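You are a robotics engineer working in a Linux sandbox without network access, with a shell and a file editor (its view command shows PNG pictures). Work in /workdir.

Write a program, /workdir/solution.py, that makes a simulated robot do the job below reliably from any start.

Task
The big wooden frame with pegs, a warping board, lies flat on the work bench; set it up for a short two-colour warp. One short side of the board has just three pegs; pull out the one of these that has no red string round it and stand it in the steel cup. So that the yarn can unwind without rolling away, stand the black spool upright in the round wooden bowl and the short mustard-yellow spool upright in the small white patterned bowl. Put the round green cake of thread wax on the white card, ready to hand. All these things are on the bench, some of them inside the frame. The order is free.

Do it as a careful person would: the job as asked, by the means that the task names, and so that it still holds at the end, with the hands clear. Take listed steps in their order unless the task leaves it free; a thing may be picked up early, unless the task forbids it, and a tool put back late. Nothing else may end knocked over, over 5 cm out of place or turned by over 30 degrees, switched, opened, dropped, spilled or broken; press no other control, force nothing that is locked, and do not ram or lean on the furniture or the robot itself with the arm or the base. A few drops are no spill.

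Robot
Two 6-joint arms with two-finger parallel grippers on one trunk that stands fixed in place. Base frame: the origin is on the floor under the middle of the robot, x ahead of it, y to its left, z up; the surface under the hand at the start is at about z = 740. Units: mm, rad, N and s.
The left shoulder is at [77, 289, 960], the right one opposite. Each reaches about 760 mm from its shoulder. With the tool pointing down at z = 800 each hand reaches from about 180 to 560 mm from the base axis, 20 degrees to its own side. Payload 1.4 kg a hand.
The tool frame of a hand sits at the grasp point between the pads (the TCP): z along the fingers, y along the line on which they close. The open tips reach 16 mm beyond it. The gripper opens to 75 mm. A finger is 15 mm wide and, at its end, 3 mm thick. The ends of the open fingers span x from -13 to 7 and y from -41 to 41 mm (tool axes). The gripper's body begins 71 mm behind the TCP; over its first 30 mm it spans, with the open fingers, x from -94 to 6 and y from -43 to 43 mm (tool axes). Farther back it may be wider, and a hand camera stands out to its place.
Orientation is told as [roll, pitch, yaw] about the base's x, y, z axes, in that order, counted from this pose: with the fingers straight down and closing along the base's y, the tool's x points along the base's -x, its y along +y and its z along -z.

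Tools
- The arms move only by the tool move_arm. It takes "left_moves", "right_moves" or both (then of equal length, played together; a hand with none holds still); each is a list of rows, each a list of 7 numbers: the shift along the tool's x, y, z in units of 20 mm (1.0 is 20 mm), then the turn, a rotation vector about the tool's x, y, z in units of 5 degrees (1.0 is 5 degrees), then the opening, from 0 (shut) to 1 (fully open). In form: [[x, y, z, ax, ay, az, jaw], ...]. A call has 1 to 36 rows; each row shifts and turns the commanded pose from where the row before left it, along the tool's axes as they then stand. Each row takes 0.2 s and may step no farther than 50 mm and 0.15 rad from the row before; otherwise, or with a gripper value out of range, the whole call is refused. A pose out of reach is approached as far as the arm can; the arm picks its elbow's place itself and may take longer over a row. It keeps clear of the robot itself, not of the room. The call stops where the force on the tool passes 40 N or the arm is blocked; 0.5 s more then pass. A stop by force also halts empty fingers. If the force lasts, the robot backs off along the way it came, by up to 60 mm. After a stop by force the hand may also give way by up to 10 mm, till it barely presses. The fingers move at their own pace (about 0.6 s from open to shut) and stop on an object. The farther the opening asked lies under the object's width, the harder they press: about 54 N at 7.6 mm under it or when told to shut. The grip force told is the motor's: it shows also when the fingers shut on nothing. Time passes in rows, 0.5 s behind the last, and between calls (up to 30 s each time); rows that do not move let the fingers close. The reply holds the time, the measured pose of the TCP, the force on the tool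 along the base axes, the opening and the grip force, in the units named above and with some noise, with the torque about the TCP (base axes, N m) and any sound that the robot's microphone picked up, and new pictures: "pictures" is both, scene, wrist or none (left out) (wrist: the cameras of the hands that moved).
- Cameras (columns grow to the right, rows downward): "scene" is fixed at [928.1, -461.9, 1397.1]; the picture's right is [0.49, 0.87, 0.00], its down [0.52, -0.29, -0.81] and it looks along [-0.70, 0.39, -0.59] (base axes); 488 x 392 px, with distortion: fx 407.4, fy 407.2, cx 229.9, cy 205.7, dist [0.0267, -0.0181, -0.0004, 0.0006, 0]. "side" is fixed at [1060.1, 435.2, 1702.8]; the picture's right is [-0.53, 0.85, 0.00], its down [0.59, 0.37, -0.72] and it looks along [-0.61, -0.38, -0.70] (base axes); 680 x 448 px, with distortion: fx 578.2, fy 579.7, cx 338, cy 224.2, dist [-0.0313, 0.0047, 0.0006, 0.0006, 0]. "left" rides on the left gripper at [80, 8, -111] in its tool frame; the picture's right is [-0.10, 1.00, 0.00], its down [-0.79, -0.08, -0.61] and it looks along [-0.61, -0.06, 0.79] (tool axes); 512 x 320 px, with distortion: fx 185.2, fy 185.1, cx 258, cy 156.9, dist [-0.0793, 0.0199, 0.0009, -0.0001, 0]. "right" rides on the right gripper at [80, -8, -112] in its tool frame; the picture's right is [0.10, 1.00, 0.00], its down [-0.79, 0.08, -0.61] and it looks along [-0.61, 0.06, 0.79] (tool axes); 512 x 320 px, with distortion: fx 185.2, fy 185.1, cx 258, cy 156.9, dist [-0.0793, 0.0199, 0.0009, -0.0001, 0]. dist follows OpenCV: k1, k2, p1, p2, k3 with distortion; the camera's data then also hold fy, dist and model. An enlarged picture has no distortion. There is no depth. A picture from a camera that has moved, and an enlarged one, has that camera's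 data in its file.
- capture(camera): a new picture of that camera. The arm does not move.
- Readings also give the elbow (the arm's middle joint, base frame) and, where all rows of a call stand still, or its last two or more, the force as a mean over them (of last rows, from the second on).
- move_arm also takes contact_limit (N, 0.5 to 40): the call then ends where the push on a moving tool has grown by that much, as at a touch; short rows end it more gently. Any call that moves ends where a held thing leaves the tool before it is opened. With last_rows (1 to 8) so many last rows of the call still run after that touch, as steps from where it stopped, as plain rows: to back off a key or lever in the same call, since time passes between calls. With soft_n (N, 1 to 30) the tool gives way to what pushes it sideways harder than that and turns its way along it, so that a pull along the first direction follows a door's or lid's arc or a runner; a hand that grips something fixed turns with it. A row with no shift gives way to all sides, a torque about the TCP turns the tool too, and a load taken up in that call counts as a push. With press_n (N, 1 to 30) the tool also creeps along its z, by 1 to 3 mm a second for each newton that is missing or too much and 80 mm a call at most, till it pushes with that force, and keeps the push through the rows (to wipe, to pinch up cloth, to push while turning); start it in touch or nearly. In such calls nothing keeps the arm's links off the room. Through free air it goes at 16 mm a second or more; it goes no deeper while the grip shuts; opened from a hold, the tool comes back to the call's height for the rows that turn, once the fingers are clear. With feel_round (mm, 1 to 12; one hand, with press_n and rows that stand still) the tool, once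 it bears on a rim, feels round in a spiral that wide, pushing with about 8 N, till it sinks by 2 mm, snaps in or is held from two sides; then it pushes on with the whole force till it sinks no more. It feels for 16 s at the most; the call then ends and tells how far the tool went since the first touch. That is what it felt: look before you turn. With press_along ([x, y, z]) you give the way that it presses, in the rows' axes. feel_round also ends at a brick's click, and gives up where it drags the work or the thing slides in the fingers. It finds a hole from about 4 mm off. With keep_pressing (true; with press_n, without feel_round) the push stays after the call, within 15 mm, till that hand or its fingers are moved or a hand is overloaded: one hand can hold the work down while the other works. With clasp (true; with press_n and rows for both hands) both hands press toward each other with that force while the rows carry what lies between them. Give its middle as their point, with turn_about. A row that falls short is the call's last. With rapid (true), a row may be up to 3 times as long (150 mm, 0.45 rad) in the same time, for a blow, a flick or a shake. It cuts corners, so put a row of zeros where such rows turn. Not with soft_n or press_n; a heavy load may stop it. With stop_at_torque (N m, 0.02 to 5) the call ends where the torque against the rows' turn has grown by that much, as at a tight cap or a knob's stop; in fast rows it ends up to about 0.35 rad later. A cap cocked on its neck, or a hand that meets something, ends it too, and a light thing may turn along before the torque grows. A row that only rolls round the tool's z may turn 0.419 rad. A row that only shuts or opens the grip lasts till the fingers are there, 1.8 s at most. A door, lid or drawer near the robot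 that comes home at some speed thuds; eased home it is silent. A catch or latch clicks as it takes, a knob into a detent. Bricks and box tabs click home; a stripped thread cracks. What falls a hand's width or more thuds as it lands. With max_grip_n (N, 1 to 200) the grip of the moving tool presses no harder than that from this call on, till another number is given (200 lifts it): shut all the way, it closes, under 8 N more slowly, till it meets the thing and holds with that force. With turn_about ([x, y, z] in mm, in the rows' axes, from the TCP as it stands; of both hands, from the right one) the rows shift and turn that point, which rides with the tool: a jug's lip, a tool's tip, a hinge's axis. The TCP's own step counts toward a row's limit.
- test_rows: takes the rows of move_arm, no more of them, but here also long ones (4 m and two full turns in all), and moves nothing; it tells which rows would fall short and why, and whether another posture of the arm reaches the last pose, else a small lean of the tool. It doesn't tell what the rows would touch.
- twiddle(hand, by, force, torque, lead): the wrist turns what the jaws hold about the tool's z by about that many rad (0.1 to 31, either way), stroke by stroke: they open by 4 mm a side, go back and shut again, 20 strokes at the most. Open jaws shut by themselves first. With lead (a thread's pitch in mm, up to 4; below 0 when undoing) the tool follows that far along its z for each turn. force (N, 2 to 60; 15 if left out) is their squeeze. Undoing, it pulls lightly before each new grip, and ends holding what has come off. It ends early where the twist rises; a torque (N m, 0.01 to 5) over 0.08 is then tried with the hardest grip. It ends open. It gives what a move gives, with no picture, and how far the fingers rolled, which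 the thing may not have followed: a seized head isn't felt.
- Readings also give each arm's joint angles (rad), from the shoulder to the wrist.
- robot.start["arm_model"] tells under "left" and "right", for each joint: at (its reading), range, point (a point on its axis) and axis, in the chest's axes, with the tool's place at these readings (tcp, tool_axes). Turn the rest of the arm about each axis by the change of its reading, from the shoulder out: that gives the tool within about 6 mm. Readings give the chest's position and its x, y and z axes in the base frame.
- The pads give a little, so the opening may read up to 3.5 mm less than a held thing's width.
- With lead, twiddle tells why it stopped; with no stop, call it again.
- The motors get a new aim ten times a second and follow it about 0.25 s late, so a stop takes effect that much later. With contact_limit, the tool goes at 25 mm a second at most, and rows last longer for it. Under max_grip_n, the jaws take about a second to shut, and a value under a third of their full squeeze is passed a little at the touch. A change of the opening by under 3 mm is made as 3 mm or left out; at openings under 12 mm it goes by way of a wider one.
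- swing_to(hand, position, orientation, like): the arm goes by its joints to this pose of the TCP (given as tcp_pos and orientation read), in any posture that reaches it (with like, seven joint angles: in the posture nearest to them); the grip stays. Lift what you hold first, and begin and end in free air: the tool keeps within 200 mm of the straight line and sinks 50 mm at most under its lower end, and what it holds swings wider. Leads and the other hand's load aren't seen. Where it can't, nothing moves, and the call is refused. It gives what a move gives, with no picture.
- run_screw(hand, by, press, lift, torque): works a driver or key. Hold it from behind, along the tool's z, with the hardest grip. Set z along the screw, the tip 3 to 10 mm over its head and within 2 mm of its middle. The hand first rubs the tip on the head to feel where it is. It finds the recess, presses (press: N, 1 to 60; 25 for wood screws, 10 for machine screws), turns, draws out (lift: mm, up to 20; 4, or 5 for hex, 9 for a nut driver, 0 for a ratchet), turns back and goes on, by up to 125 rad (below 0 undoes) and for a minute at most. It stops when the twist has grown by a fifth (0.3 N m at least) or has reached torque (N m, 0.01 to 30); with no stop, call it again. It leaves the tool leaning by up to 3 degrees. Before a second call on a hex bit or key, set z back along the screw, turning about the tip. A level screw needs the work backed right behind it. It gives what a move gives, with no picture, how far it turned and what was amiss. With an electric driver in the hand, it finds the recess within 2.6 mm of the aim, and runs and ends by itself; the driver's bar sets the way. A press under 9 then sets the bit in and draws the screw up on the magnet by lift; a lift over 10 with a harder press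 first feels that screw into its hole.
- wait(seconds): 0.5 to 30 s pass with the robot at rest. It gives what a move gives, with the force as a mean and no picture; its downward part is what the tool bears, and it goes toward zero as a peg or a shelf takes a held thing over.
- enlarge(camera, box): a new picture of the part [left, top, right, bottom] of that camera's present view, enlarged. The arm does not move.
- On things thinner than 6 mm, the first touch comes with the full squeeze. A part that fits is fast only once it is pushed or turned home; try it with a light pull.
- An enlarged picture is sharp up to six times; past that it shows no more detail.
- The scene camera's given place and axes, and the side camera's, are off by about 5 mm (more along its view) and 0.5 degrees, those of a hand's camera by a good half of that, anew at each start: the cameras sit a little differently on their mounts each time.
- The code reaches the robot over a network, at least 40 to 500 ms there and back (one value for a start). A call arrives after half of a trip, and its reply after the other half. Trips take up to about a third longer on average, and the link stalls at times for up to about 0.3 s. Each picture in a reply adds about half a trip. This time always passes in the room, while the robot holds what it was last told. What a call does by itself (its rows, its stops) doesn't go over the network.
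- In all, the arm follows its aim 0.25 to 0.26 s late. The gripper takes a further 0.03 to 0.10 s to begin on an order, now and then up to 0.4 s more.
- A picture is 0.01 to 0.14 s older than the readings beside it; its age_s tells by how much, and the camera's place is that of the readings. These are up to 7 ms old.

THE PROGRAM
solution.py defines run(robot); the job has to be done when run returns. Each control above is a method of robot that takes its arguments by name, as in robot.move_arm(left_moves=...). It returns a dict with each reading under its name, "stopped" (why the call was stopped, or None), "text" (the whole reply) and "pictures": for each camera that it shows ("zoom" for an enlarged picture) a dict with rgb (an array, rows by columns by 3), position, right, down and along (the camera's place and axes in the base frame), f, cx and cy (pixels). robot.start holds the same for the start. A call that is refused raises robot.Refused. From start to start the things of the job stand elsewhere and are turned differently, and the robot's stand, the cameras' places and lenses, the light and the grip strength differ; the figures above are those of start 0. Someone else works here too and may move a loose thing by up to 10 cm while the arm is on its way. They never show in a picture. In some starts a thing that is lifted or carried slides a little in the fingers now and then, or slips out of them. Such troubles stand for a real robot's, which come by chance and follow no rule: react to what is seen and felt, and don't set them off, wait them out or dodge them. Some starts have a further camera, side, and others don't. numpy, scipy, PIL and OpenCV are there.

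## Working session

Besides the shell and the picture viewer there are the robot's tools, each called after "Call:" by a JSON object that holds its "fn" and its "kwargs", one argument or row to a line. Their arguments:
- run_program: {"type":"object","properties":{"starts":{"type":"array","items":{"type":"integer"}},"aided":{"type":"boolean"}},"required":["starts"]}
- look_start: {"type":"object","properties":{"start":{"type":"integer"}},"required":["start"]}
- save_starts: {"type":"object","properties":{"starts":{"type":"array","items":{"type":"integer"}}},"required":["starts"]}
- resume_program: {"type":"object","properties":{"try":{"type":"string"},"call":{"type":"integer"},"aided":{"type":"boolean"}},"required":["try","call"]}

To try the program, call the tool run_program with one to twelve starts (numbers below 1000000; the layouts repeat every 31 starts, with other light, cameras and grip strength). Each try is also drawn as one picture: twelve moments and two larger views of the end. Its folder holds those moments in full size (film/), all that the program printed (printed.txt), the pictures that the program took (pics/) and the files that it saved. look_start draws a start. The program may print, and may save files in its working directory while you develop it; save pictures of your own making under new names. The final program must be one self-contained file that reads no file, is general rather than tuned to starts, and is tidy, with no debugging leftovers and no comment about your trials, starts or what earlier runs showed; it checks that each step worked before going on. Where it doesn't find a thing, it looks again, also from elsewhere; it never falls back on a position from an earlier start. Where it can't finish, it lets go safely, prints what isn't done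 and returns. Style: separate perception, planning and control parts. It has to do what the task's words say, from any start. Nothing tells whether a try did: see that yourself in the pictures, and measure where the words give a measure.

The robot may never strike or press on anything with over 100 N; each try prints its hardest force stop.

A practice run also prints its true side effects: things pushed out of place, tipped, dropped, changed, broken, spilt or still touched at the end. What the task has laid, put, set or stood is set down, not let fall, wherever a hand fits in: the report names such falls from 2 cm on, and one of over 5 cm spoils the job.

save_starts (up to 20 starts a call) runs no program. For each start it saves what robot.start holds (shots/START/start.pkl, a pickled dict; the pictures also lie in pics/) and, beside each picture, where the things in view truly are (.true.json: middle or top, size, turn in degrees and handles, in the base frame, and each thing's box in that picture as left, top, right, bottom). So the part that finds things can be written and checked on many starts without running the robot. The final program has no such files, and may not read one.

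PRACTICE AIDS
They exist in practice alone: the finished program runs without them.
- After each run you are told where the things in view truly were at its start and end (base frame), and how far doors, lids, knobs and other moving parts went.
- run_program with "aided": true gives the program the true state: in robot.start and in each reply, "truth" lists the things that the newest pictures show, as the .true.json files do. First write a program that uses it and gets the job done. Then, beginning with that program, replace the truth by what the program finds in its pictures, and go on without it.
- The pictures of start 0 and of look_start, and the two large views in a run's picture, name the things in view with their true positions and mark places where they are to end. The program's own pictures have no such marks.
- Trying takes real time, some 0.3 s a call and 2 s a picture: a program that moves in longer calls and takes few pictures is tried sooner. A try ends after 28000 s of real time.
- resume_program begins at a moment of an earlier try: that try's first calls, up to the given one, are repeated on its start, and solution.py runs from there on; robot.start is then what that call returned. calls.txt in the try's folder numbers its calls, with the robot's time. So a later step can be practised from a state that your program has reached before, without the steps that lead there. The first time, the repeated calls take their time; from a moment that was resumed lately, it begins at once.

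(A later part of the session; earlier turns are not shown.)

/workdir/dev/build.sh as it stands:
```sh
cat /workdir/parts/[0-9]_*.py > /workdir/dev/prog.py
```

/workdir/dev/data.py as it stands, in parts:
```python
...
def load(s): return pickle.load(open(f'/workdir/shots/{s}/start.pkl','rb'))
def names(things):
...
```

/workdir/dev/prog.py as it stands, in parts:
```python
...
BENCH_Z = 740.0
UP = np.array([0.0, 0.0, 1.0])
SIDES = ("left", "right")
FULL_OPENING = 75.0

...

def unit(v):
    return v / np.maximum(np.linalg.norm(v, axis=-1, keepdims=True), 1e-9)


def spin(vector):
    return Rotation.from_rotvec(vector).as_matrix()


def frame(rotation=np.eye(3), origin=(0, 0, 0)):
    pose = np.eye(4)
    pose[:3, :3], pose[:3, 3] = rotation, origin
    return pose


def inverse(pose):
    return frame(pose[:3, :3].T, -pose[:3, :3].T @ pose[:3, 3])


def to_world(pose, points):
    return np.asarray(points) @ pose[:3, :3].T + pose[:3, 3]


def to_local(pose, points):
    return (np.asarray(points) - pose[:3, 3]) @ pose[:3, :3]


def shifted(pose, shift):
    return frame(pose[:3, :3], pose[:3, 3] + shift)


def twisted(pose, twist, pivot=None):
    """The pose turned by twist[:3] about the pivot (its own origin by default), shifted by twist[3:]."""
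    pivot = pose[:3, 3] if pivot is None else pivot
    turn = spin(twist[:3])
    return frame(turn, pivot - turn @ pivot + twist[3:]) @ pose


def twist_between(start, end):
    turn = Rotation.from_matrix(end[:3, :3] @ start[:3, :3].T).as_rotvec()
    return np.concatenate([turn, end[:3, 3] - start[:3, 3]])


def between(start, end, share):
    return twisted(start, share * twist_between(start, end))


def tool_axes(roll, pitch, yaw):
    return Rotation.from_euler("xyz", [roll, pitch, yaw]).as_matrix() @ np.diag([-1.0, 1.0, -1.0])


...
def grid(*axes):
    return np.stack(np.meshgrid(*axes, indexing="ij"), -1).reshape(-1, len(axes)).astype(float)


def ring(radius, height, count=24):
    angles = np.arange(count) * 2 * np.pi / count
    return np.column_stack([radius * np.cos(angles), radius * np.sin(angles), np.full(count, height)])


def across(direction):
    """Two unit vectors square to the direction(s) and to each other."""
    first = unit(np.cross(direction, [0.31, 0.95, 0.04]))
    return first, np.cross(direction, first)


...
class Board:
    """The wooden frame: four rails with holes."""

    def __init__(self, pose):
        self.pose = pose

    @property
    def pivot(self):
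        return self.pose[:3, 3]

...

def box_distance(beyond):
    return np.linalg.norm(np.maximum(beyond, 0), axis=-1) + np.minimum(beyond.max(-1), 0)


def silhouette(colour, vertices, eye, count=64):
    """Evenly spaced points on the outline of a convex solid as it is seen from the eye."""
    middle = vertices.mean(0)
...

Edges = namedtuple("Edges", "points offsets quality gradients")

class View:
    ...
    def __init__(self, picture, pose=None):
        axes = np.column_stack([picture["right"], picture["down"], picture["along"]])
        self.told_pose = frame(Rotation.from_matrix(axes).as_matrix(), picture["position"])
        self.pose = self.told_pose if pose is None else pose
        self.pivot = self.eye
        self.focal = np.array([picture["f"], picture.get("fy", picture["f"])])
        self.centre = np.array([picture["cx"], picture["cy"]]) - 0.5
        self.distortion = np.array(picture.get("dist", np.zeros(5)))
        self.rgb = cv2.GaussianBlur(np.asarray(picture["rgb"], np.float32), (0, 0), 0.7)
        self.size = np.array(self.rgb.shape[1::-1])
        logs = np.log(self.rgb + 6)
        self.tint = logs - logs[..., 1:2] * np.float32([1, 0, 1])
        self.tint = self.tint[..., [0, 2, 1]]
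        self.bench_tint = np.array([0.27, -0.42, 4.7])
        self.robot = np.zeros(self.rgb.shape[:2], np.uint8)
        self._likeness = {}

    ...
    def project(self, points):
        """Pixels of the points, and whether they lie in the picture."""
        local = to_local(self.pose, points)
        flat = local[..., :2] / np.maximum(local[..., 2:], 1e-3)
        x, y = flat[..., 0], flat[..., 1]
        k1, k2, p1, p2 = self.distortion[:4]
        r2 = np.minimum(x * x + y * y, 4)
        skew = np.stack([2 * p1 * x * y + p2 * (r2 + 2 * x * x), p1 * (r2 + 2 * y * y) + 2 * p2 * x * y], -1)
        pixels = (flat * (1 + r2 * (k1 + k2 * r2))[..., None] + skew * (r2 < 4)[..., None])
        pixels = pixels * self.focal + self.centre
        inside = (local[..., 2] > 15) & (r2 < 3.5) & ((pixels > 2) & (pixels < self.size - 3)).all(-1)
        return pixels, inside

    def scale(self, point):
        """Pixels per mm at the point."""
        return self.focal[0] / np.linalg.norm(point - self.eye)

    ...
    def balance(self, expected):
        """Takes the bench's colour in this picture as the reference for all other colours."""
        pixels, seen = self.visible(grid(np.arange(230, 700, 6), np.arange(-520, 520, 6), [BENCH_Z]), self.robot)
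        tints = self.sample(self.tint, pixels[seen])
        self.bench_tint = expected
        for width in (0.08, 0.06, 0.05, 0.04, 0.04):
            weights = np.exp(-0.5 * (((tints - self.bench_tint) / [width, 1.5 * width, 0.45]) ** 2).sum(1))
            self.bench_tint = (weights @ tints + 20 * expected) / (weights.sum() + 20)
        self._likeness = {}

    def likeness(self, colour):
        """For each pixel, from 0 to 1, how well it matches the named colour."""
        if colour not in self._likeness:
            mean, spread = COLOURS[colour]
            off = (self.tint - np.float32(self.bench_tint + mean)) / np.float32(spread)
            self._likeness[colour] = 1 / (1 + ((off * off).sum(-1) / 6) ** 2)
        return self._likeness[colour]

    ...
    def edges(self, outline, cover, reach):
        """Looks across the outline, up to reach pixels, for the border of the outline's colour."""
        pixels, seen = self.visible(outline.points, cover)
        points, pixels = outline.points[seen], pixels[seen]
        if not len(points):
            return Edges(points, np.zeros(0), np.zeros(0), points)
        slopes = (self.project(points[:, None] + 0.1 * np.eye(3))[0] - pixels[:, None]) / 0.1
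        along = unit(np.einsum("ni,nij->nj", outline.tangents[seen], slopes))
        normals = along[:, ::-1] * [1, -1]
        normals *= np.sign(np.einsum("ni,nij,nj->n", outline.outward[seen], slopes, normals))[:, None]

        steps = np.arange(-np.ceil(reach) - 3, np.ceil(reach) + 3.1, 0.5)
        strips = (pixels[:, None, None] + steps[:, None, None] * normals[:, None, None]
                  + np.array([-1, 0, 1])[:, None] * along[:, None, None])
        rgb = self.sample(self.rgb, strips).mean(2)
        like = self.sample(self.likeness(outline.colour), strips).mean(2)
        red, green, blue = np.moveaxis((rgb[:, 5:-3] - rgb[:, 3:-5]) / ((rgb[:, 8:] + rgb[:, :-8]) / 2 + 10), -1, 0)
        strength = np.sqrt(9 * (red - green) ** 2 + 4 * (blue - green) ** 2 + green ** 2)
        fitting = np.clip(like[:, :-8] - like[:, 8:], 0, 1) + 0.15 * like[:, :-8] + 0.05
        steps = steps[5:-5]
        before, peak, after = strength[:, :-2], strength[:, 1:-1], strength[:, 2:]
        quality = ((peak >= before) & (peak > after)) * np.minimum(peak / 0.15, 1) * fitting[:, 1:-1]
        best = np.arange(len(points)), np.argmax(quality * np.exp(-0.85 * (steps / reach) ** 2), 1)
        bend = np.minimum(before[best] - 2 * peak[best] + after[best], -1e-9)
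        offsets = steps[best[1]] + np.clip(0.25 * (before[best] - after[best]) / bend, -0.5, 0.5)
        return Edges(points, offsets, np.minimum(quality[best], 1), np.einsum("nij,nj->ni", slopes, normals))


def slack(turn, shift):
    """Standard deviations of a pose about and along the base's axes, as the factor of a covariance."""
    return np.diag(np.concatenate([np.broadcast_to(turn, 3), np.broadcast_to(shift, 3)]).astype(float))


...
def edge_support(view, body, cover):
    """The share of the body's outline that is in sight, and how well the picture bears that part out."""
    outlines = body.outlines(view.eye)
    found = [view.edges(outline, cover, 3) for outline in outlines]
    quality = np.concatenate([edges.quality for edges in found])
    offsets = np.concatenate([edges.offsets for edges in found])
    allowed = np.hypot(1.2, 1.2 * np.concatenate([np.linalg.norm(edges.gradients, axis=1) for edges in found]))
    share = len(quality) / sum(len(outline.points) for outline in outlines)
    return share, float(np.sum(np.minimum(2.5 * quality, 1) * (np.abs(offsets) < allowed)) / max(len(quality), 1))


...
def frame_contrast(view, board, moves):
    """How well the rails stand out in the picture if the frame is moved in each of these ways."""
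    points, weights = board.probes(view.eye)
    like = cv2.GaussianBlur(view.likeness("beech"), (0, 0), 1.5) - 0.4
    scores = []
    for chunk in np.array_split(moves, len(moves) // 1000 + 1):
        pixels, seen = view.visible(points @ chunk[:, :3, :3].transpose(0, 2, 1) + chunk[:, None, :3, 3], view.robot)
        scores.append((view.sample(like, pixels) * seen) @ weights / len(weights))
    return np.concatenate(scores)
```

View /workdir/viz/a.png

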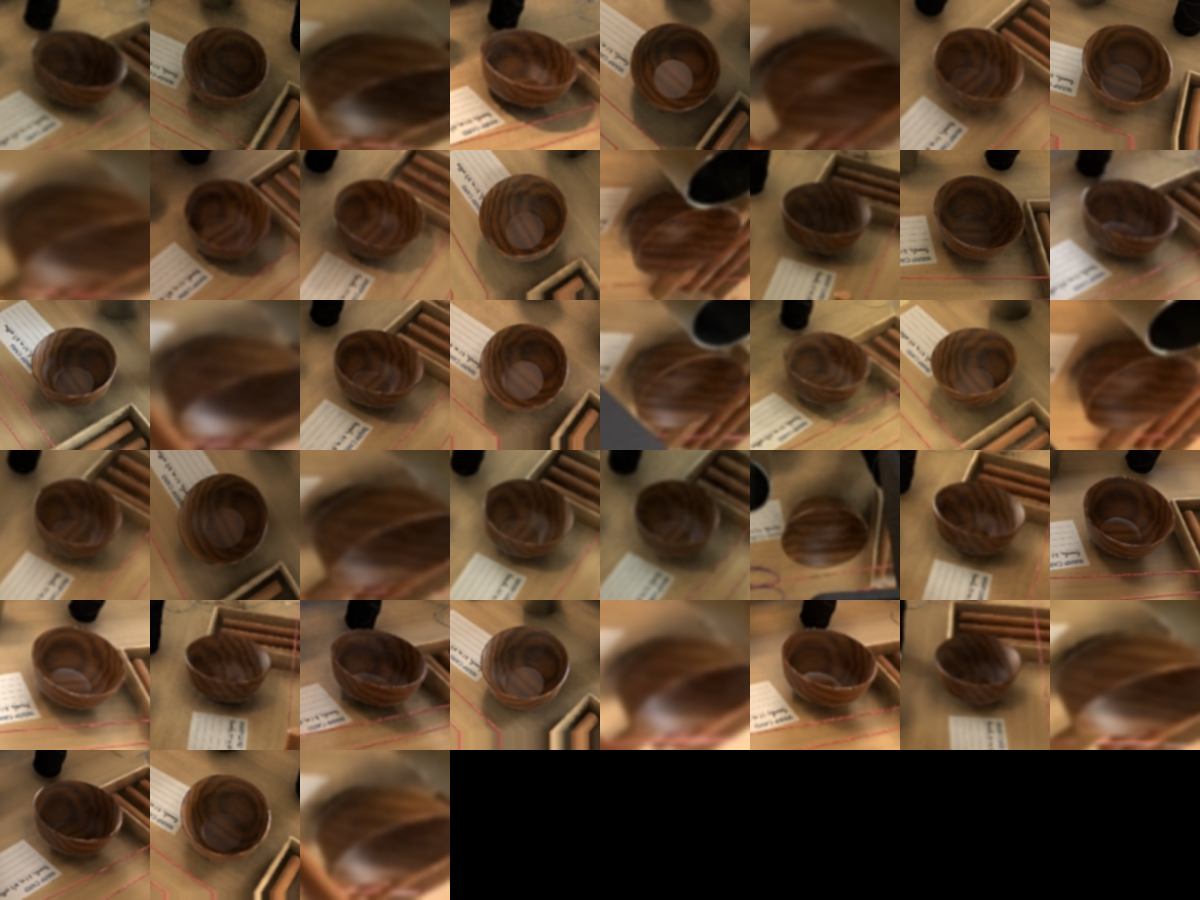

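```bash
cd /workdir/parts; python - <<'E'
p='0_head.py'; s=open(p).read()
a=s.index('def to_world'); b=s.index('def shifted')
s=s[:a]+'''def to_world(pose, points):
    """Points given in the pose's axes, in the base frame; a stack of poses gives a stack of results."""
    origin = pose[:3, 3] if pose.ndim == 2 else pose[..., None, :3, 3]
    return np.asarray(points) @ np.swapaxes(pose[..., :3, :3], -1, -2) + origin


def to_local(pose, points):
    return (np.asarray(points) - pose[:3, 3]) @ pose[:3, :3]


'''+s[b:]
s=s.replace('''def unit(v):
    return v / np.maximum(np.linalg.norm(v, axis=-1, keepdims=True), 1e-9)
''','''def length(v):
    return np.linalg.norm(v, axis=-1)


def unit(v):
    return v / np.maximum(length(v), 1e-9)[..., None]


def dot(a, b):
    return np.sum(a * b, axis=-1)
''')
s=s.replace('''def between(start, end, share):
    return twisted(start, share * twist_between(start, end))
''','''def between(start, end, shares):
    """The poses at these shares of the straight way from start to end."""
    twists = np.outer(shares, twist_between(start, end))
    poses = np.tile(start, (len(twists), 1, 1))
    poses[:, :3, :3] = spin(twists[:, :3]) @ start[:3, :3]
    poses[:, :3, 3] += twists[:, 3:]
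    return poses
''')
s=s.replace('''UP = np.array([0.0, 0.0, 1.0])
''','''UP = np.array([0.0, 0.0, 1.0])
FLAT = 1 - UP
''')
s+='''def box_distance(beyond):
    """Signed distance from a box, given how far the point lies beyond it along each axis."""
    return length(np.maximum(beyond, 0)) + np.minimum(beyond.max(-1), 0)


'''
open(p,'w').write(s)
E
cat > 1_models.py <<'E'
# ======================================================================================
# Models of the things and of the robot
# ======================================================================================

# Mean and spread of (log R/G, log B/G, log G), counted from the colour of the bench top.
COLOURS = {
    "beech": ((0.27, -0.25, -0.40), (0.07, 0.17, 0.50)),
    "hole": ((0.08, 0.10, -1.70), (0.25, 0.30, 0.50)),
    "mustard": ((0.11, -0.68, -0.75), (0.07, 0.18, 0.45)),
    "black": ((-0.15, 0.34, -2.10), (0.13, 0.15, 0.50)),
    "green": ((-0.43, -0.18, -0.25), (0.09, 0.13, 0.50)),
    "white": ((-0.17, 0.30, 0.25), (0.06, 0.08, 0.45)),
    "walnut": ((0.18, -0.05, -1.05), (0.07, 0.14, 0.25)),
    "steel": ((-0.04, -0.02, -0.65), (0.06, 0.09, 0.35)),
    "finger": ((-0.22, 0.40, -1.10), (0.14, 0.18, 0.65)),
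}

Outline = namedtuple("Outline", "colour points tangents outward")


def silhouette(colour, vertices, eye, count=64):
    """Evenly spaced points on the outline of a convex solid as it is seen from the eye."""
    middle = vertices.mean(0)
    sight = unit(middle - eye)
    rays = vertices - eye
    flat = rays @ np.column_stack(across(sight)) / np.maximum(rays @ sight, 5)[:, None]
    order = cv2.convexHull((1000 * flat).astype(np.float32), returnPoints=False).ravel()
    order = np.append(order, order[0])
    run = np.append(0, np.cumsum(length(np.diff(flat[order], axis=0))))
    at = (np.arange(count) + 0.5) * run[-1] / count
    piece = np.searchsorted(run, at) - 1
    start, end = vertices[order[piece]], vertices[order[piece + 1]]
    points = start + (end - start) * ((at - run[piece]) / np.diff(run)[piece])[:, None]
    return Outline(colour, points, unit(end - start), unit(points - middle))


class Shape:
    """A convex solid with its origin under its middle; a vessel also has a floor and a mouth."""

    def __init__(self, colour, layers, floor=None, mouth_colour=None):
        self.colour, self.floor, self.mouth_colour = colour, floor, mouth_colour
        self.vertices = layers.reshape(-1, 3)
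        self.height = self.vertices[:, 2].max()
        self.radius = length(self.vertices[:, :2]).max()
        self.mouth = layers[-1] * [0.945, 0.945, 1]
        self.pieces = [self.vertices]
        if floor:
            self.pieces = [np.roll(layers, -i, axis=1)[:, :4:3].reshape(-1, 3) for i in range(0, 36, 3)]


def turned(*profile):
    """The rings of a solid of revolution, from (radius, height) pairs."""
    return np.array([ring(radius, height, 36) for radius, height in profile])


SHAPES = {
    "peg": Shape("beech", turned((7.4, 0), (7.4, 174), (6.2, 176))),
    "cup": Shape("steel", turned((30, 0), (32.3, 5), (35, 115)), floor=4, mouth_colour="black"),
    "black spool": Shape("black", turned((15.5, 0), (20.3, 6), (22.2, 18), (22.2, 96), (20.4, 106), (13, 113))),
    "mustard spool": Shape("mustard", turned((18, 0), (22.8, 5), (24.4, 15), (23.3, 60), (21.6, 70), (11, 77))),
    "wooden bowl": Shape("walnut", turned((29, 0), (45.6, 16), (54.8, 36), (59.6, 59)), floor=7),
    "white bowl": Shape("white", turned((24, 0), (37.5, 10), (45, 28), (50, 56)), floor=4),
    "wax": Shape("green", turned((16, 0), (18.6, 2), (18.5, 13), (14.5, 16))),
    "card": Shape("white", grid([-38, 38], [-63.5, 63.5], [0.3])[None]),
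}


class Body:
    """A thing of known shape at an estimated pose."""

    def __init__(self, name, pose):
        self.name, self.pose, self.shape = name, pose, SHAPES[name]

    @property
    def foot(self):
        return self.pose[:3, 3]

    @property
    def axis(self):
        return self.pose[:3, 2]

    @property
    def middle(self):
        return self.foot + self.axis * self.shape.height / 2

    pivot = middle

    def pieces(self):
        return [to_world(self.pose, piece) for piece in self.shape.pieces]

    def outlines(self, eye):
        found = [silhouette(self.shape.colour, to_world(self.pose, self.shape.vertices), eye)]
        mouth = to_world(self.pose, self.shape.mouth)
        if self.shape.mouth_colour and unit(eye - mouth[0]) @ self.axis > 0.15:
            found.append(silhouette(self.shape.mouth_colour, mouth, eye))
        return found

    def spheres(self):
        """Spheres (x, y, z, radius) in the thing's own axes that fill it."""
        height, radius = self.shape.height, self.shape.radius
        if height < 2 * radius:
            return np.column_stack([ring(radius - height / 2, height / 2, 6), np.full(6, height / 2)])
        return grid([0], [0], np.linspace(radius, height - radius, int(height / radius / 1.5) + 1), [radius])

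    def distance(self, points):
        """Signed distance of the points from the thing, taken as a cylinder or, if a vessel, as a tube."""
        local = to_local(self.pose, points)
        half = self.shape.height / 2
        outside = length(local[..., :2]) - self.shape.radius
        if self.shape.floor:
            outside = np.maximum(outside, -4 - outside)
        return box_distance(np.stack([outside, np.abs(local[..., 2] - half) - half], -1))


# The frame, in its own axes: the origin is the first hole on top of the three-peg side, x runs
# along that side and y toward the other short side.  A rail is given by two opposite corners.
RAILS = np.array([
    [[-86, -20.2, -40], [494, 21, 0]],
    [[-86, 860, -40], [494, 901.5, 0]],
    [[-53.4, -42, -39.7], [-13.2, 923, 2]],
    [[430.6, -42, -38.7], [470.8, 923, 2]],
])
PEG_HOLES = grid(69.0 * np.arange(7), [0.4], [0])
OTHER_HOLES = grid([-33.3], 56.4 + 173.6 * np.arange(3), [2])
HOLE_RADIUS, HOLE_DEPTH = 7.3, 31.5
FRAME_AT_REST = frame(spin([-0.0240, -0.0107, 0]), [0, 0, BENCH_Z + 65.3])


class Board:
    """The wooden frame: four rails with holes."""

    def __init__(self, pose):
        self.pose = pose

    @property
    def pivot(self):
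        return self.pose[:3, 3]

    def pieces(self):
        for low, high in RAILS:
            step = np.where(high - low > 100, (high - low) / 16, 0)
            for i in range(16):
                yield to_world(self.pose, grid(*zip(low + i * step, high - (15 - i) * step)))

    def outlines(self, eye):
        eye, axes = to_local(self.pose, eye), np.eye(3)
        parts = {"beech": [], "hole": []}
        for low, high in RAILS:
            along = int(np.argmax(high - low))
            sideways, middle, half = axes[1 - along], (low + high) / 2, (high - low) / 2
            for out, up in itertools.product((sideways, -sideways), (UP, -UP)):
                corner = middle + (out + up) * (half - 0.4)
                if ((eye - corner) @ out > 0) != ((eye - corner) @ up > 0):
                    points = corner + np.outer(np.arange(80 - half[along], half[along] - 80, 9), axes[along])
                    parts["beech"].append(np.broadcast_arrays(points, axes[along], out + up))
        spokes = ring(1, 0, 10)
        for hole in np.vstack([PEG_HOLES, OTHER_HOLES]):
            if unit(eye - hole)[2] > 0.3:
                parts["hole"].append((hole + HOLE_RADIUS * spokes - 0.5 * UP, np.cross(UP, spokes), spokes))
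        merged = {colour: np.concatenate(found, axis=1) @ self.pose[:3, :3].T
                  for colour, found in parts.items() if found}
        return [Outline(colour, points + self.pivot, *rest) for colour, (points, *rest) in merged.items()]

    def probes(self, eye):
        """Points that should look like the rails (weight 1) and points just beside them (weight -1)."""
        points = []
        for low, high in RAILS:
            along = np.eye(3)[np.argmax(high - low)]
            middles = (low + high) / 2 + np.outer(np.linspace(-0.38, 0.38, 24), along * (high - low))
            beside = unit(np.cross(along, middles - to_local(self.pose, eye)))
            half_width = 20 * np.abs(beside).sum(axis=1, keepdims=True)
            points.append(np.stack([middles + k * half_width * beside for k in (-1.5, -0.6, 0.6, 1.5)], 1))
        points = np.vstack(points).reshape(-1, 3)
        return to_world(self.pose, points), np.tile([-1, 1, 1, -1], len(points) // 4)

    def peg_pose(self, hole):
        return self.pose @ frame(origin=PEG_HOLES[hole] - HOLE_DEPTH * UP)

    def distance(self, points):
        local = to_local(self.pose, points)[..., None, :]
        return box_distance(np.maximum(RAILS[:, 0] - local, local - RAILS[:, 1])).min(-1)


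def finger_vertices(opening, sign):
    """Corners of one wedge-shaped finger in the tool's axes."""
    tip = grid([-13, 7], sign * (opening / 2 + np.array([0, 3.5])), [16])
    root = grid([-94, 7], sign * (opening / 2 + np.array([0, 27])), [-71])
    return np.vstack([tip, root])


def finger_spheres(opening):
    """Spheres (x, y, z, radius) in the tool's axes that fill the fingers."""
    wedge = [(14, (-10, 4), 2), (2, (-14, 3), 3.5), (-14, (-24, -10, 2), 5.5),
             (-40, (-48, -24, -2), 9), (-66, (-84, -58, -32, -6), 13.5)]
    return np.array([(x, sign * (opening / 2 + radius), z, radius)
                     for z, xs, radius in wedge for x in xs for sign in (-1, 1)])


PALM_BOX = grid([-94, 6], [-64, 64], [-68, -135])
HAND_SPHERES = np.vstack([
    grid([-80, -44, -8], [-32, 0, 32], [-87], [16]),
    grid([-44], [0], [-115, -150, -190], [32]), [(-100, 0, -166, 42), (-44, 0, -240, 48)],
    grid([0, 20, 40, 60], [0], [-122], [10]), [(86, 0, -119, 24)],
])
TRUNK = np.array([[-200, -430, 0], [120, 430, 950]])

Posture = namedtuple("Posture", "angles points axes")


class Linkage:
    """An arm's kinematics: a turning base, three parallel joints and a wrist with two joints."""

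    ELBOW_RANGE = (0.55, 2.72)

    def __init__(self, start, side):
        model = start["arm_model"][side]
        chest = frame(np.transpose(start["chest axes"]), start["chest position"])
        moving = np.diff(model["range"])[:, 0] > 0
        points = to_world(chest, np.array(model["point"])[moving])
        axes = unit(np.array(model["axis"])[moving] @ chest[:3, :3].T)
        tool = chest @ frame(Rotation.from_matrix(np.transpose(model["tool_axes"])).as_matrix(), model["tcp"])
        wrist = points[5] + axes[5] * ((points[4] - points[5]) @ axes[5])
        self.wrist = to_local(tool, wrist)
        self.base = points[0] * FLAT + points[1] * UP
        self.links = length(np.diff([self.base, *points[1:4], wrist], axis=0))
        own = self.posture(tool)
        signs = np.sign(dot(own.axes, axes))
        travel = np.array(model["range"])[moving]
        travel[2] = self.ELBOW_RANGE
        travel -= np.array(model["at"])[moving, None]
        self.limits = np.sort(own.angles[:, None] + signs[:, None] * travel, axis=1)

    def posture(self, poses):
        """The joints' angles, places and axes with the tool at the pose (or at each of a stack of poses)."""
        offset, upper, fore, last = self.links
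        pointing, wrist = poses[..., :3, 2], poses[..., :3, :3] @ self.wrist + poses[..., :3, 3]
        radial = unit((wrist - self.base) * FLAT)
        normal = np.cross(UP, radial)
        link = unit(pointing - normal * dot(pointing, normal)[..., None])
        swivel = np.cross(link, normal)
        shoulder, knuckle = self.base + offset * radial, wrist - last * link
        span = knuckle - shoulder
        bend = np.arccos(np.clip((dot(span, span) - upper ** 2 - fore ** 2) / (2 * upper * fore), -1, 1))
        lean = (np.arctan2(dot(span, radial), span[..., 2])
                - np.arctan2(fore * np.sin(bend), upper + fore * np.cos(bend)))
        elbow = shoulder + upper * (np.sin(lean)[..., None] * radial + np.cos(lean)[..., None] * UP)
        angles = [np.arctan2(radial[..., 1], radial[..., 0]), lean, bend,
                  np.arctan2(dot(link, radial), link[..., 2]) % (2 * np.pi) - lean - bend,
                  np.arcsin(np.clip(dot(np.cross(link, pointing), swivel), -1, 1)),
                  np.arctan2(dot(swivel, poses[..., :3, 1]), -dot(swivel, poses[..., :3, 0]))]
        points = np.broadcast_arrays(self.base, shoulder, elbow, knuckle, wrist, wrist)
        axes = np.broadcast_arrays(UP, normal, normal, normal, swivel, pointing)
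        return Posture(np.stack(angles, -1), np.stack(points, -2), np.stack(axes, -2))

    def margin(self, poses):
        """How far the most strained joint is from its limit; below 0 the pose is out of reach."""
        angles = self.posture(poses).angles
        return np.minimum(angles - self.limits[:, 0], self.limits[:, 1] - angles).min(-1)

    def spheres(self, pose):
        """Spheres that fill the upper arm and the forearm."""
        joints = self.posture(pose).points
        points = np.vstack([np.linspace(joints[1], joints[2], 7), np.linspace(joints[2], joints[3], 7)])
        return np.column_stack([points, np.full(len(points), 48.0)])


def placed(poses, spheres):
    """Spheres that are given in the axes of the pose (or of each of a stack), in the base frame."""
    centres = to_world(poses, spheres[:, :3])
    return np.concatenate([centres, np.broadcast_to(spheres[:, 3:], centres.shape[:-1] + (1,))], -1)

E
cat > 2_view.py <<'E'

# ======================================================================================
# Perception: single pictures
# ======================================================================================

Edges = namedtuple("Edges", "points offsets quality gradients")
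USUAL_BENCH_TINT = np.array([0.27, -0.42, 4.7])


def camera_pose(picture):
    axes = np.column_stack([picture["right"], picture["down"], picture["along"]])
    return frame(Rotation.from_matrix(axes).as_matrix(), picture["position"])


class View:
    """A picture with its lens, the camera's estimated pose and a map of what hides what."""

    def __init__(self, picture, pose, bench_tint):
        self.pose, self.bench_tint = pose, bench_tint
        self.pivot = self.eye
        self.focal = np.array([picture["f"], picture.get("fy", picture["f"])])
        self.centre = np.array([picture["cx"], picture["cy"]]) - 0.5
        self.distortion = np.array(picture.get("dist", np.zeros(5)))
        self.rgb = cv2.GaussianBlur(np.asarray(picture["rgb"], np.float32), (0, 0), 0.7)
        self.size = np.array(self.rgb.shape[1::-1])
        red, green, blue = np.moveaxis(np.log(self.rgb + 6), -1, 0)
        self.tint = np.dstack([red - green, blue - green, green])
        self._likeness = {}
        self.map_solids([], [])

    @property
    def eye(self):
        return self.pose[:3, 3]

    def project(self, points):
        """Pixels of the points, and whether they lie in the picture."""
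        local = to_local(self.pose, points)
        flat = local[..., :2] / np.maximum(local[..., 2:], 1e-3)
        x, y = flat[..., 0], flat[..., 1]
        k1, k2, p1, p2 = self.distortion[:4]
        r2 = np.minimum(x * x + y * y, 4)
        skew = np.stack([2 * p1 * x * y + p2 * (r2 + 2 * x * x), p1 * (r2 + 2 * y * y) + 2 * p2 * x * y], -1)
        pixels = flat * (1 + r2 * (k1 + k2 * r2))[..., None] + skew * (r2 < 4)[..., None]
        pixels = pixels * self.focal + self.centre
        inside = (local[..., 2] > 15) & (r2 < 3.5) & ((pixels > 2) & (pixels < self.size - 3)).all(-1)
        return pixels, inside

    def scale(self, point):
        """Pixels per mm at the point."""
        return self.focal[0] / length(point - self.eye)

    @staticmethod
    def sample(image, pixels, method=cv2.INTER_LINEAR):
        count, width = pixels.size // 2, 1024
        places = np.zeros((count // width + 1, width, 2), np.float32)
        places.reshape(-1, 2)[:count] = np.clip(pixels.reshape(-1, 2), -9, 9999)
        values = cv2.remap(image, places, None, method, borderMode=cv2.BORDER_REPLICATE)
        return values.reshape((-1,) + image.shape[2:])[:count].reshape(pixels.shape[:-1] + image.shape[2:])

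    def map_solids(self, pieces, spheres):
        """Draws convex pieces, given as (name, vertices), and spheres into a map of depths and names."""
        self.names = {name: i + 1 for i, name in enumerate({name for name, _ in pieces})}
        shapes = []
        for name, vertices in pieces:
            ahead = vertices[to_local(self.pose, vertices)[:, 2] > 15]
            if len(ahead) > 2:
                pixels = np.clip(self.project(ahead)[0], -3000, 3000)
                shapes.append((length(ahead - self.eye).min(), self.names[name], pixels))
        for *centre, radius in spheres:
            depth = to_local(self.pose, centre)[2]
            if depth > 1.5 * radius:
                pixels = self.project(centre)[0] + ring(self.focal[0] * radius / depth, 0, 12)[:, :2]
                shapes.append((length(centre - self.eye) - radius, -1, np.clip(pixels, -3000, 3000)))
        self.solids = np.zeros(self.rgb.shape[:2] + (2,), np.float32) + np.float32([1e5, 0])
        for depth, label, pixels in sorted(shapes, key=lambda shape: -shape[0]):
            hull = cv2.convexHull(np.round(pixels).astype(np.int32))
            cv2.fillConvexPoly(self.solids, hull, (depth, label))
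            cv2.polylines(self.solids, [hull], True, (depth, label), 4)

    def visible(self, points, name=None):
        """Pixels of the points, and whether they are in sight; a solid does not hide its own points."""
        pixels, inside = self.project(points)
        depth, label = np.moveaxis(self.sample(self.solids, pixels, cv2.INTER_NEAREST), -1, 0)
        return pixels, inside & ((depth > length(points - self.eye)) | (label == self.names.get(name, 0)))

    def balance(self):
        """Takes the bench's colour in this picture as the reference for all other colours."""
        pixels, seen = self.visible(grid(np.arange(230, 700, 6), np.arange(-520, 520, 6), [BENCH_Z]))
        tints, expected = self.sample(self.tint, pixels[seen]), self.bench_tint
        for width in (0.08, 0.06, 0.05, 0.04, 0.04):
            weights = np.exp(-0.5 * (((tints - self.bench_tint) / [width, 1.5 * width, 0.45]) ** 2).sum(1))
            self.bench_tint = (weights @ tints + 20 * expected) / (weights.sum() + 20)
        self._likeness = {}

    def likeness(self, colour):
        """For each pixel, from 0 to 1, how well it matches the named colour."""
        if colour not in self._likeness:
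            mean, spread = COLOURS[colour]
            off = (self.tint - np.float32(self.bench_tint + mean)) / np.float32(spread)
            self._likeness[colour] = 1 / (1 + (dot(off, off) / 6) ** 2)
        return self._likeness[colour]

    def edges(self, outline, name, reach):
        """Looks across the outline, up to reach pixels, for the border of the outline's colour."""
        pixels, seen = self.visible(outline.points, name)
        points, pixels = outline.points[seen], pixels[seen]
        if not len(points):
            return Edges(points, np.zeros(0), np.zeros(0), points)
        slopes = (self.project(points[:, None] + 0.1 * np.eye(3))[0] - pixels[:, None]) / 0.1
        along = unit(np.einsum("ni,nij->nj", outline.tangents[seen], slopes))
        normals = along[:, ::-1] * [1, -1]
        normals *= np.sign(np.einsum("ni,nij,nj->n", outline.outward[seen], slopes, normals))[:, None]

        steps = np.arange(-np.ceil(reach) - 3, np.ceil(reach) + 3.1, 0.5)
        strips = (pixels[:, None, None] + steps[:, None, None] * normals[:, None, None]
                  + np.array([-1, 0, 1])[:, None] * along[:, None, None])
        rgb = self.sample(self.rgb, strips).mean(2)
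        like = self.sample(self.likeness(outline.colour), strips).mean(2)
        change = (rgb[:, 5:-3] - rgb[:, 3:-5]) / ((rgb[:, 8:] + rgb[:, :-8]) / 2 + 10)
        red, green, blue = np.moveaxis(change, -1, 0)
        strength = np.sqrt(9 * (red - green) ** 2 + 4 * (blue - green) ** 2 + green ** 2)
        fitting = np.clip(like[:, :-8] - like[:, 8:], 0, 1) + 0.15 * like[:, :-8] + 0.05
        steps = steps[5:-5]
        before, peak, after = strength[:, :-2], strength[:, 1:-1], strength[:, 2:]
        quality = ((peak >= before) & (peak > after)) * np.minimum(peak / 0.15, 1) * fitting[:, 1:-1]
        best = np.arange(len(points)), np.argmax(quality * np.exp(-0.85 * (steps / reach) ** 2), 1)
        bend = np.minimum(before[best] - 2 * peak[best] + after[best], -1e-9)
        offsets = steps[best[1]] + np.clip(0.25 * (before[best] - after[best]) / bend, -0.5, 0.5)
        return Edges(points, offsets, np.minimum(quality[best], 1), np.einsum("nij,nj->ni", slopes, normals))


def slack(turn, shift):
    """Standard deviations of a pose about and along the base's axes, as the factor of a covariance."""
    return np.diag(np.concatenate([np.broadcast_to(turn, 3), np.broadcast_to(shift, 3)]).astype(float))


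def refine(views, bodies, free, reaches):
    """Moves the free cameras and bodies till the bodies' outlines lie on the edges in the pictures.

    free maps a view or a body to the factor of its pose's prior covariance; the edges are sought
    within each of the reaches in turn.  Returns the covariance that is left for each free pose.
    """
    first = {item: (item.pose, item.pivot.copy()) for item in free}
    slots = {item: slice(6 * i, 6 * i + 6) for i, item in enumerate(free)}
    state, information = np.zeros(6 * len(free)), np.eye(6 * len(free))
    for reach in reaches:
        rows, offsets, quality, noise = [], [], [], []
        for view, body in itertools.product(views, bodies):
            for outline in body.outlines(view.eye) if view in free or body in free else ():
                edges = view.edges(outline, body.name, reach)
                row = np.zeros((len(edges.offsets), len(state)))
                for item, sign in ((body, 1), (view, -1)):
                    if item in free:
                        lever = np.cross(edges.points - first[item][1], edges.gradients)
                        row[:, slots[item]] = sign * np.hstack([lever, edges.gradients]) @ free[item]
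                rows.append(row)
                offsets.append(edges.offsets)
                quality.append(edges.quality)
                noise.append(np.hypot(max(0.5, reach / 3), 0.5 * length(edges.gradients)))
        rows, offsets, quality, noise = map(np.concatenate, (rows, offsets, quality, noise))
        step = np.zeros(len(state))
        for _ in range(4):
            weights = 0.3 * quality / (noise ** 2 + (offsets - rows @ step) ** 2)
            information = rows.T @ (rows * weights[:, None]) + np.eye(len(state))
            step = np.linalg.solve(information, rows.T @ (weights * offsets) - state)
        state += step
        for item, (pose, pivot) in first.items():
            item.pose = twisted(pose, free[item] @ state[slots[item]], pivot)
    left = np.linalg.inv(information)
    return {item: free[item] @ left[slot, slot] @ free[item].T for item, slot in slots.items()}


def edge_support(view, body):
    """The share of the body's outline that is in sight, and how well the picture bears that part out."""
    outlines = body.outlines(view.eye)
    _, offsets, quality, gradients = map(np.concatenate, zip(*(view.edges(o, body.name, 3) for o in outlines)))
    close = np.abs(offsets) < np.hypot(1.2, 1.2 * length(gradients))
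    share = len(quality) / sum(len(outline.points) for outline in outlines)
    return share, float(np.sum(np.minimum(2.5 * quality, 1) * close) / max(len(quality), 1))


def colour_support(view, body, shifts):
    """For the body moved by each of the shifts: the share in sight, and how much its colour stands out."""
    shape = body.shape
    vertices = to_world(body.pose, shape.mouth if shape.mouth_colour else shape.vertices)
    middles = vertices.mean(0) + shifts
    vertices = (vertices - vertices.mean(0))[::3 if len(vertices) > 12 else 1]
    first, second = across(unit(middles - view.eye))
    spokes = ring(1, 0, 12)
    outward = spokes[:, :1] * first[:, None] + spokes[:, 1:2] * second[:, None]
    rim = vertices[np.argmax(outward.astype(np.float32) @ vertices.T.astype(np.float32), -1)]
    between_corners = (rim + np.roll(rim, 1, axis=1)) / 2
    within = np.hstack([0.75 * rim[:, ::2], 0.75 * between_corners[:, 1::2], 0.35 * rim[:, ::2]])
    around = np.hstack([rim + 9 * outward, between_corners + 9 * unit(outward + np.roll(outward, 1, axis=1))])
    means, shares = [], []
    for offsets in (within, around):
        pixels, seen = view.visible(middles[:, None] + offsets, body.name)
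        like = view.sample(view.likeness(shape.mouth_colour or shape.colour), pixels)
        means.append(((like * seen).sum(1) + 0.3) / (seen.sum(1) + 1))
        shares.append(seen.mean(1))
    return np.minimum(*shares), means[0] - means[1]


def weight_of(view, point):
    """Pictures count the less the coarser they show the point."""
    return min(1.0, view.scale(point) / 0.45) ** 2


def evidence(views, body):
    """How many full sights of the body the pictures give, and how well they bear it out, from 0 to 1."""
    sights = support = 0.0
    for view in views:
        share, edges = edge_support(view, body)
        colour = colour_support(view, body, np.zeros((1, 3)))[1][0]
        weight = weight_of(view, body.middle) * share ** 2
        sights += weight
        support += weight * (edges + np.clip(colour / 0.6, 0, 1)) / 2
    return sights, support / max(sights, 1e-6)


def frame_contrast(view, board, moves):
    """How well the rails stand out in the picture if the frame is moved in each of these ways."""
    points, weights = board.probes(view.eye)
    like = cv2.GaussianBlur(view.likeness("beech"), (0, 0), 1.5) - 0.4
    scores = []
    for chunk in np.array_split(moves, len(moves) // 1000 + 1):
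        pixels, seen = view.visible(to_world(chunk, points), board.name)
        scores.append((view.sample(like, pixels) * seen) @ weights / len(weights))
    return np.concatenate(scores)


def moves_about(pivot, twists):
    """For each twist, the rigid move that turns about the pivot and then shifts."""
    moves = np.tile(np.eye(4), (len(twists), 1, 1))
    moves[:, :3, :3] = spin(twists[:, :3])
    moves[:, :3, 3] = pivot - moves[:, :3, :3] @ pivot + twists[:, 3:]
    return moves

E
sed -i 's/    """The wooden frame: four rails with holes."""/    """The wooden frame: four rails with holes."""\n\n    name = "frame"/' 1_models.py
cd ../dev; sh build.sh; cat > t_link.py <<'E'
from prog import *; import kin, pickle
np.set_printoptions(precision=3,suppress=True,linewidth=200)
D=pickle.load(open('poses.pkl','rb'))
for side in SIDES:
    L=Linkage(kin.load(24),side); print(L.links,L.wrist,L.base,L.limits.T)
    for run,cam,r,told,pose in D:
        if cam==side and '24' in run:
            read=frame(tool_axes(*r[side+'_orientation']),r[side+'_tcp_pos']); p=L.posture(read); print(p.angles,np.array(r[side+'_joint angles'])[[0,1,3,4,5,6]],L.margin(read[None]),p.points[2]-r[side+'_elbow'])
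E
python t_link.py
```

```text
[ 20.    263.993 252.208  74.014] [ -44.055    0.005 -166.335] [ 60.06  300.088 960.1  ] [[-3.02  -1.536  0.31  -1.295 -1.536 -2.059]
 [ 2.583  2.06   2.48   1.776  1.536  2.06 ]]
[-0.013  0.055  1.536  1.553  0.005 -0.013] [0.012 0.056 1.775 1.314 1.576 0.012] [0.223] [-0.398 -0.159 -0.302]
[-0.119  0.143  1.567  0.905  0.055 -0.103] [0.119 0.143 1.806 0.665 1.625 0.101] [0.871] [0.286 0.412 0.282]
[-0.131  0.072  2.051  0.331  0.08  -0.103] [0.133 0.072 2.292 0.093 1.651 0.103] [0.428] [-0.346 -0.014  0.414]
[-0.12   0.139  1.596  0.878  0.064 -0.101] [0.12  0.14  1.834 0.639 1.635 0.101] [0.884] [0.182 0.346 0.554]
[ 20.03  264.023 252.265  74.041] [ -43.974    0.037 -166.249] [  59.94  -299.912  960.1  ] [[-2.583 -1.536  0.31  -1.296 -1.536 -2.06 ]
 [ 3.019  2.059  2.48   1.776  1.536  2.059]]
[-0.417  0.392  1.227  1.526 -0.004 -0.417] [-0.417  0.393  1.466  1.286  1.574 -0.417] [0.25] [-0.568  0.203  0.326]
[-0.519  0.499  1.541  1.092 -0.003 -0.182] [-0.518  0.497  1.782  0.852  1.574 -0.182] [0.684] [ 0.054 -0.347  0.089]
[-0.52   0.498  1.542  1.091 -0.003 -0.181] [-0.52   0.497  1.782  0.852  1.574 -0.182] [0.685] [-0.071 -0.42   0.128]
[-0.52   0.499  1.541  1.092 -0.003 -0.181] [-0.52   0.497  1.782  0.852  1.574 -0.18 ] [0.684] [-0.158  0.607  0.155]
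[-0.519  0.395  1.335  1.423 -0.004 -0.175] [-0.518  0.396  1.574  1.183  1.576 -0.175] [0.353] [-0.538 -0.242 -0.212]
[-0.087  0.161  1.423  1.57   0.001 -0.092] [-0.087  0.161  1.663  1.332  1.571 -0.093] [0.206] [-0.08  -0.348 -0.486]
[ 0.033  0.055  1.53   1.558  0.004 -1.178] [ 0.033  0.056  1.77   1.318  1.566 -1.178] [0.218] [-0.345  0.316 -0.281]
[ 0.029 -0.162  1.746  1.287 -0.448  1.017] [ 0.03  -0.162  1.986  1.047  2.019  1.018] [0.489] [ 0.262  0.328 -0.34 ]
[-0.093  0.156  1.417  1.565 -0.005 -0.089] [-0.093  0.155  1.656  1.325  1.576 -0.089] [0.211] [-0.343  0.509 -0.173]
[-0.183 -0.287  2.187  0.726  0.086 -0.155] [-0.183 -0.288  2.426  0.487  1.484 -0.155] [0.293] [0.1   0.146 0.31 ]
[-0.243 -0.366  2.6    0.184  0.162 -0.179] [-0.243 -0.367  2.84  -0.056  1.408 -0.18 ] [-0.12] [-0.213 -0.126 -0.455]
[-0.243 -0.368  2.601  0.183  0.162 -0.178] [-0.243 -0.367  2.84  -0.056  1.408 -0.18 ] [-0.121] [0.122 0.119 0.458]
[-0.135  0.01   1.684  1.151  0.045 -0.129] [-0.136  0.009  1.925  0.909  1.525 -0.131] [0.625] [0.352 0.042 0.11 ]
```

```bash
cd /workdir/parts; cat > 3_world.py <<'E'

# ======================================================================================
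# Perception: where the hands and the things truly are
# ======================================================================================

class PoseError:
    """A Kalman filter that learns how a hand's true pose differs from its reading.

    Its state holds the joints' offsets, their sag, a fixed twist at the tool, another at the
    arm's base, and a remainder that fades as the arm moves on.
    """

    SPREAD = np.repeat([0.04, 0.008, 0.01, 3, 0.01, 10, 0.006, 1.5], [6, 3, 3, 3, 3, 3, 3, 3])
    NOISE = slack(0.002, 0.5) ** 2

    def __init__(self, linkage):
        self.linkage = linkage
        self.state, self.covariance = np.zeros(len(self.SPREAD)), np.diag(self.SPREAD ** 2)
        self.angles = np.zeros(6)

    def _predict(self, reading):
        angles, points, axes = self.linkage.posture(reading)
        turn, tcp = reading[:3, :3], reading[:3, 3]
        joints = np.vstack([axes.T, np.cross(axes, tcp - points).T])
        sag = joints[:, 1:4] * length((points[4] - points[1:4]) * FLAT) / 300
        base = np.eye(6)
        base[3:, :3] = np.cross(np.eye(3), tcp - points[0]).T
        effects = np.hstack([joints, sag, np.kron(np.eye(2), turn), base, np.eye(6)])
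        kept = np.ones(len(self.state))
        kept[-6:] = np.exp(-length(angles - self.angles) / 1.5)
        covariance = self.covariance * np.outer(kept, kept) + np.diag((1 - kept ** 2) * self.SPREAD ** 2)
        return effects, kept * self.state, covariance

    def twist(self, reading):
        effects, state, _ = self._predict(reading)
        return effects @ state

    def doubt(self, reading):
        """The covariance of the twist."""
        effects, _, covariance = self._predict(reading)
        return effects @ covariance @ effects.T + self.NOISE

    def true_pose(self, reading):
        return twisted(reading, self.twist(reading))

    def reading_for(self, pose):
        reading = pose
        for _ in range(3):
            reading = twisted(pose, -self.twist(reading))
        return reading

    def learn(self, reading, pose, doubt_left):
        """Takes in the true pose as fitted to a picture, with doubt() as that fit's prior."""
        effects, state, covariance = self._predict(reading)
        doubt = self.doubt(reading)
        gain = covariance @ effects.T @ np.linalg.inv(doubt)
        self.state = state + gain @ (twist_between(reading, pose) - effects @ state)
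        self.covariance = covariance - gain @ (doubt - doubt_left) @ gain.T
        self.angles = self.linkage.posture(reading).angles
E
cd ../dev; sh build.sh; cat > t_err.py <<'E'
from prog import *; import kin, pickle
np.set_printoptions(precision=2,suppress=True,linewidth=200)
D=pickle.load(open('poses.pkl','rb'))
for run,s in(('003_start0',0),('004_start24',24)):
  for side in SIDES:
    F=PoseError(Linkage(kin.load(s),side)); print(run,side)
    for r_,cam,r,told,pose in D:
        if r_!=run or cam!=side: continue
        read=frame(tool_axes(*r[side+'_orientation']),r[side+'_tcp_pos']); true=pose@inverse(told)@read
        e=twist_between(F.true_pose(read),true); sd=np.sqrt(np.diag(F.doubt(read)))
        print(read[:3,3].round(0),np.degrees(e[:3]),e[3:],' sd',np.degrees(sd[:3]),sd[3:])
        if length(e[3:])>9 and sd[3]<6: continue
        S=F.doubt(read); Rm=slack(.002,.6)**2; K=S@np.linalg.inv(S+Rm)
        F.learn(read,twisted(F.true_pose(read),K@e),S-K@S)
E
python t_err.py
```

```text
003_start0 left
[330. 199. 979.] [-1.8   3.58  2.43] [-2.07  0.84  3.07]  sd [2.65 3.99 3.36] [17.38 17.19 17.72]
[397. 198. 981.] [-0.12  0.04 -0.28] [ 1.37 -1.74  2.62]  sd [0.32 0.33 0.32] [1.55 2.13 2.24]
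[401. 196. 936.] [ 0.07  0.37 -0.15] [1.12 0.55 1.24]  sd [0.26 0.26 0.26] [1.44 1.32 1.22]
[401. 200. 928.] [0.12 0.84 0.01] [-1.16  1.38 -0.79]  sd [0.44 0.34 0.38] [2.02 1.54 2.08]
[479. 189. 933.] [ 0.09 -0.12 -0.04] [-2.23  0.58  0.14]  sd [0.35 0.36 0.32] [1.64 1.89 1.8 ]
[480. 190. 927.] [ 0.01  0.63 -0.39] [-0.01 -0.1  -2.31]  sd [0.4  0.35 0.39] [1.96 1.58 1.9 ]
[480.  60. 903.] [ 0.16 -0.16  0.45] [ 0.01  2.95 -1.14]  sd [0.33 0.32 0.3 ] [1.94 1.6  1.78]
[422.   1. 885.] [0.47 0.19 0.21] [-0.66  1.15 -0.31]  sd [0.43 0.44 0.38] [2.15 1.8  2.07]
[420.  18. 973.] [ 0.44  0.24 -0.05] [-2.37 -2.01 -0.25]  sd [0.31 0.31 0.29] [1.7  1.53 1.31]
[299. 261. 930.] [-0.37 -0.53 -0.1 ] [ 2.96 -0.45  0.76]  sd [0.41 0.44 0.38] [1.96 1.92 2.33]
[298. 260. 979.] [-0.24  0.01 -0.18] [0.47 0.47 1.77]  sd [0.38 0.37 0.34] [1.87 1.71 1.58]
[252. 329. 979.] [-0.15 -0.26 -0.09] [ 1.09  0.45 -1.51]  sd [0.37 0.35 0.31] [1.57 1.6  1.48]
003_start0 right
[ 281. -371.  952.] [-0.07 -3.33  3.86] [-3.75 -3.21 -0.12]  sd [2.6  4.02 3.36] [17.97 15.91 16.25]
[ 252. -370.  882.] [-0.09 -0.3   0.28] [-2.03  2.95  1.53]  sd [0.36 0.36 0.33] [2.47 2.06 1.59]
[ 368. -298.  882.] [-0.07 -0.06 -0.32] [ 0.83 -1.35 -2.68]  sd [0.39 0.41 0.34] [2.43 3.37 2.92]
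[ 370. -298.  879.] [-0.17  0.19 -0.14] [-2.1  -0.69  1.36]  sd [0.4  0.33 0.36] [1.9  1.51 1.86]
[ 300. -252.  996.] [-0.13 -0.18 -0.19] [ 0.82 -1.02  0.33]  sd [0.36 0.37 0.33] [2.32 2.   1.91]
[ 330. -168. 1002.] [-0.08  0.2   0.15] [-1.87  0.65 -1.65]  sd [0.43 0.36 0.38] [2.01 1.75 2.05]
[ 331. -169.  954.] [0.07 0.01 0.24] [ 0.32  1.18 -1.17]  sd [0.27 0.26 0.27] [1.35 1.23 1.22]
[ 329. -170. 1028.] [ 0.04 -0.35 -0.17] [-0.45  0.18  2.  ]  sd [0.29 0.28 0.28] [1.41 1.35 1.28]
[ 359.   97. 1029.] [-0.71 -0.21 -0.18] [-1.45 -0.52 -3.26]  sd [0.46 0.42 0.36] [2.67 2.05 3.2 ]
[361. 101. 957.] [-0.26  0.12  0.1 ] [ 0.22  1.   -0.25]  sd [0.29 0.29 0.28] [1.43 1.46 1.37]
[ 362.  101. 1020.] [-0.07 -0.18 -0.19] [-0.93 -0.2   0.37]  sd [0.28 0.28 0.27] [1.28 1.28 1.26]
[ 301. -250. 1028.] [-0.16  0.09  0.09] [ 1.56 -0.19  0.42]  sd [0.38 0.38 0.37] [1.86 1.73 1.79]
[ 301. -250. 1028.] [ 0.23 -0.06  0.24] [-0.77  0.73 -0.55]  sd [0.19 0.19 0.19] [0.88 0.87 0.88]
[ 300. -250. 1028.] [ 0.19 -0.04  0.06] [-0.42 -0.16 -0.32]  sd [0.16 0.16 0.16] [0.74 0.73 0.74]
[ 300. -250. 1028.] [0.07 0.05 0.07] [-0.34  0.42 -0.13]  sd [0.15 0.15 0.15] [0.68 0.68 0.68]
[ 299. -250. 1028.] [0.02 0.1  0.1 ] [0.18 0.36 0.23]  sd [0.14 0.14 0.14] [0.65 0.65 0.65]
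004_start24 left
[302. 297. 978.] [-1.41 -1.59  1.68] [-4.66  0.47  1.94]  sd [2.46 4.11 3.36] [17.42 16.08 16.52]
[448. 258. 956.] [-0.38  0.32 -0.17] [-5.05 -0.85 -2.37]  sd [0.77 0.38 0.49] [2.59 3.91 2.94]
[430. 260. 878.] [ 0.13  0.12 -0.31] [ 1.65  0.53 -1.36]  sd [0.37 0.35 0.37] [2.84 1.71 1.98]
[447. 260. 951.] [ 0.   -0.05 -0.01] [-1.07 -1.08  0.4 ]  sd [0.33 0.34 0.33] [1.62 1.54 1.59]
004_start24 right
[ 356. -451.  952.] [-0.63 -0.57 -1.39] [-0.94 -0.45 -2.62]  sd [2.8  3.9  3.36] [17.95 18.24 19.05]
[ 343. -471.  837.] [ 0.44 -0.01 -0.  ] [ 0.03  2.6  -0.97]  sd [0.37 0.37 0.34] [3.01 2.45 1.75]
[ 343. -471.  837.] [ 0.04 -0.05  0.01] [ 0.06  0.46 -0.38]  sd [0.19 0.19 0.19] [0.91 0.9  0.87]
[ 342. -471.  837.] [ 0.02 -0.02  0.01] [ 0.01  0.21 -0.2 ]  sd [0.16 0.16 0.16] [0.74 0.74 0.73]
[ 338. -468.  924.] [-0.09 -0.1  -0.  ] [ 0.26 -0.89 -0.65]  sd [0.28 0.28 0.27] [1.51 1.43 1.31]
[ 326. -327.  978.] [-0.32 -0.19  0.17] [ 0.61 -2.63 -0.6 ]  sd [0.4  0.38 0.31] [3.18 2.43 2.15]
[ 331. -331.  980.] [3.19 3.6  0.94] [ 11.03 -13.33   6.44]  sd [0.61 0.62 0.37] [3.34 3.23 1.85]
[ 332. -330.  980.] [ 2.83 10.89  2.19] [-9.24 -0.09 10.11]  sd [0.69 0.78 0.42] [3.3  3.35 2.43]
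[ 329. -330.  980.] [-0.25 -0.05  0.06] [-0.41  0.23  0.61]  sd [0.19 0.19 0.19] [0.92 0.9  0.9 ]
[ 322. -341.  901.] [0.33 0.06 0.16] [-0.85 -0.37  1.35]  sd [0.5  0.41 0.41] [2.48 1.68 2.45]
[ 308. -342.  843.] [0.26 0.02 0.08] [ 1.07 -0.49  1.57]  sd [0.37 0.35 0.35] [1.9  1.53 1.8 ]
[ 308. -342.  844.] [-0.07 -0.02  0.04] [ 0.24 -0.03  0.52]  sd [0.19 0.19 0.19] [0.88 0.85 0.87]
[ 359. -339.  950.] [ 0.13 -0.11  0.04] [ 0.46 -1.37 -0.84]  sd [0.38 0.38 0.38] [1.75 1.72 1.72]
```

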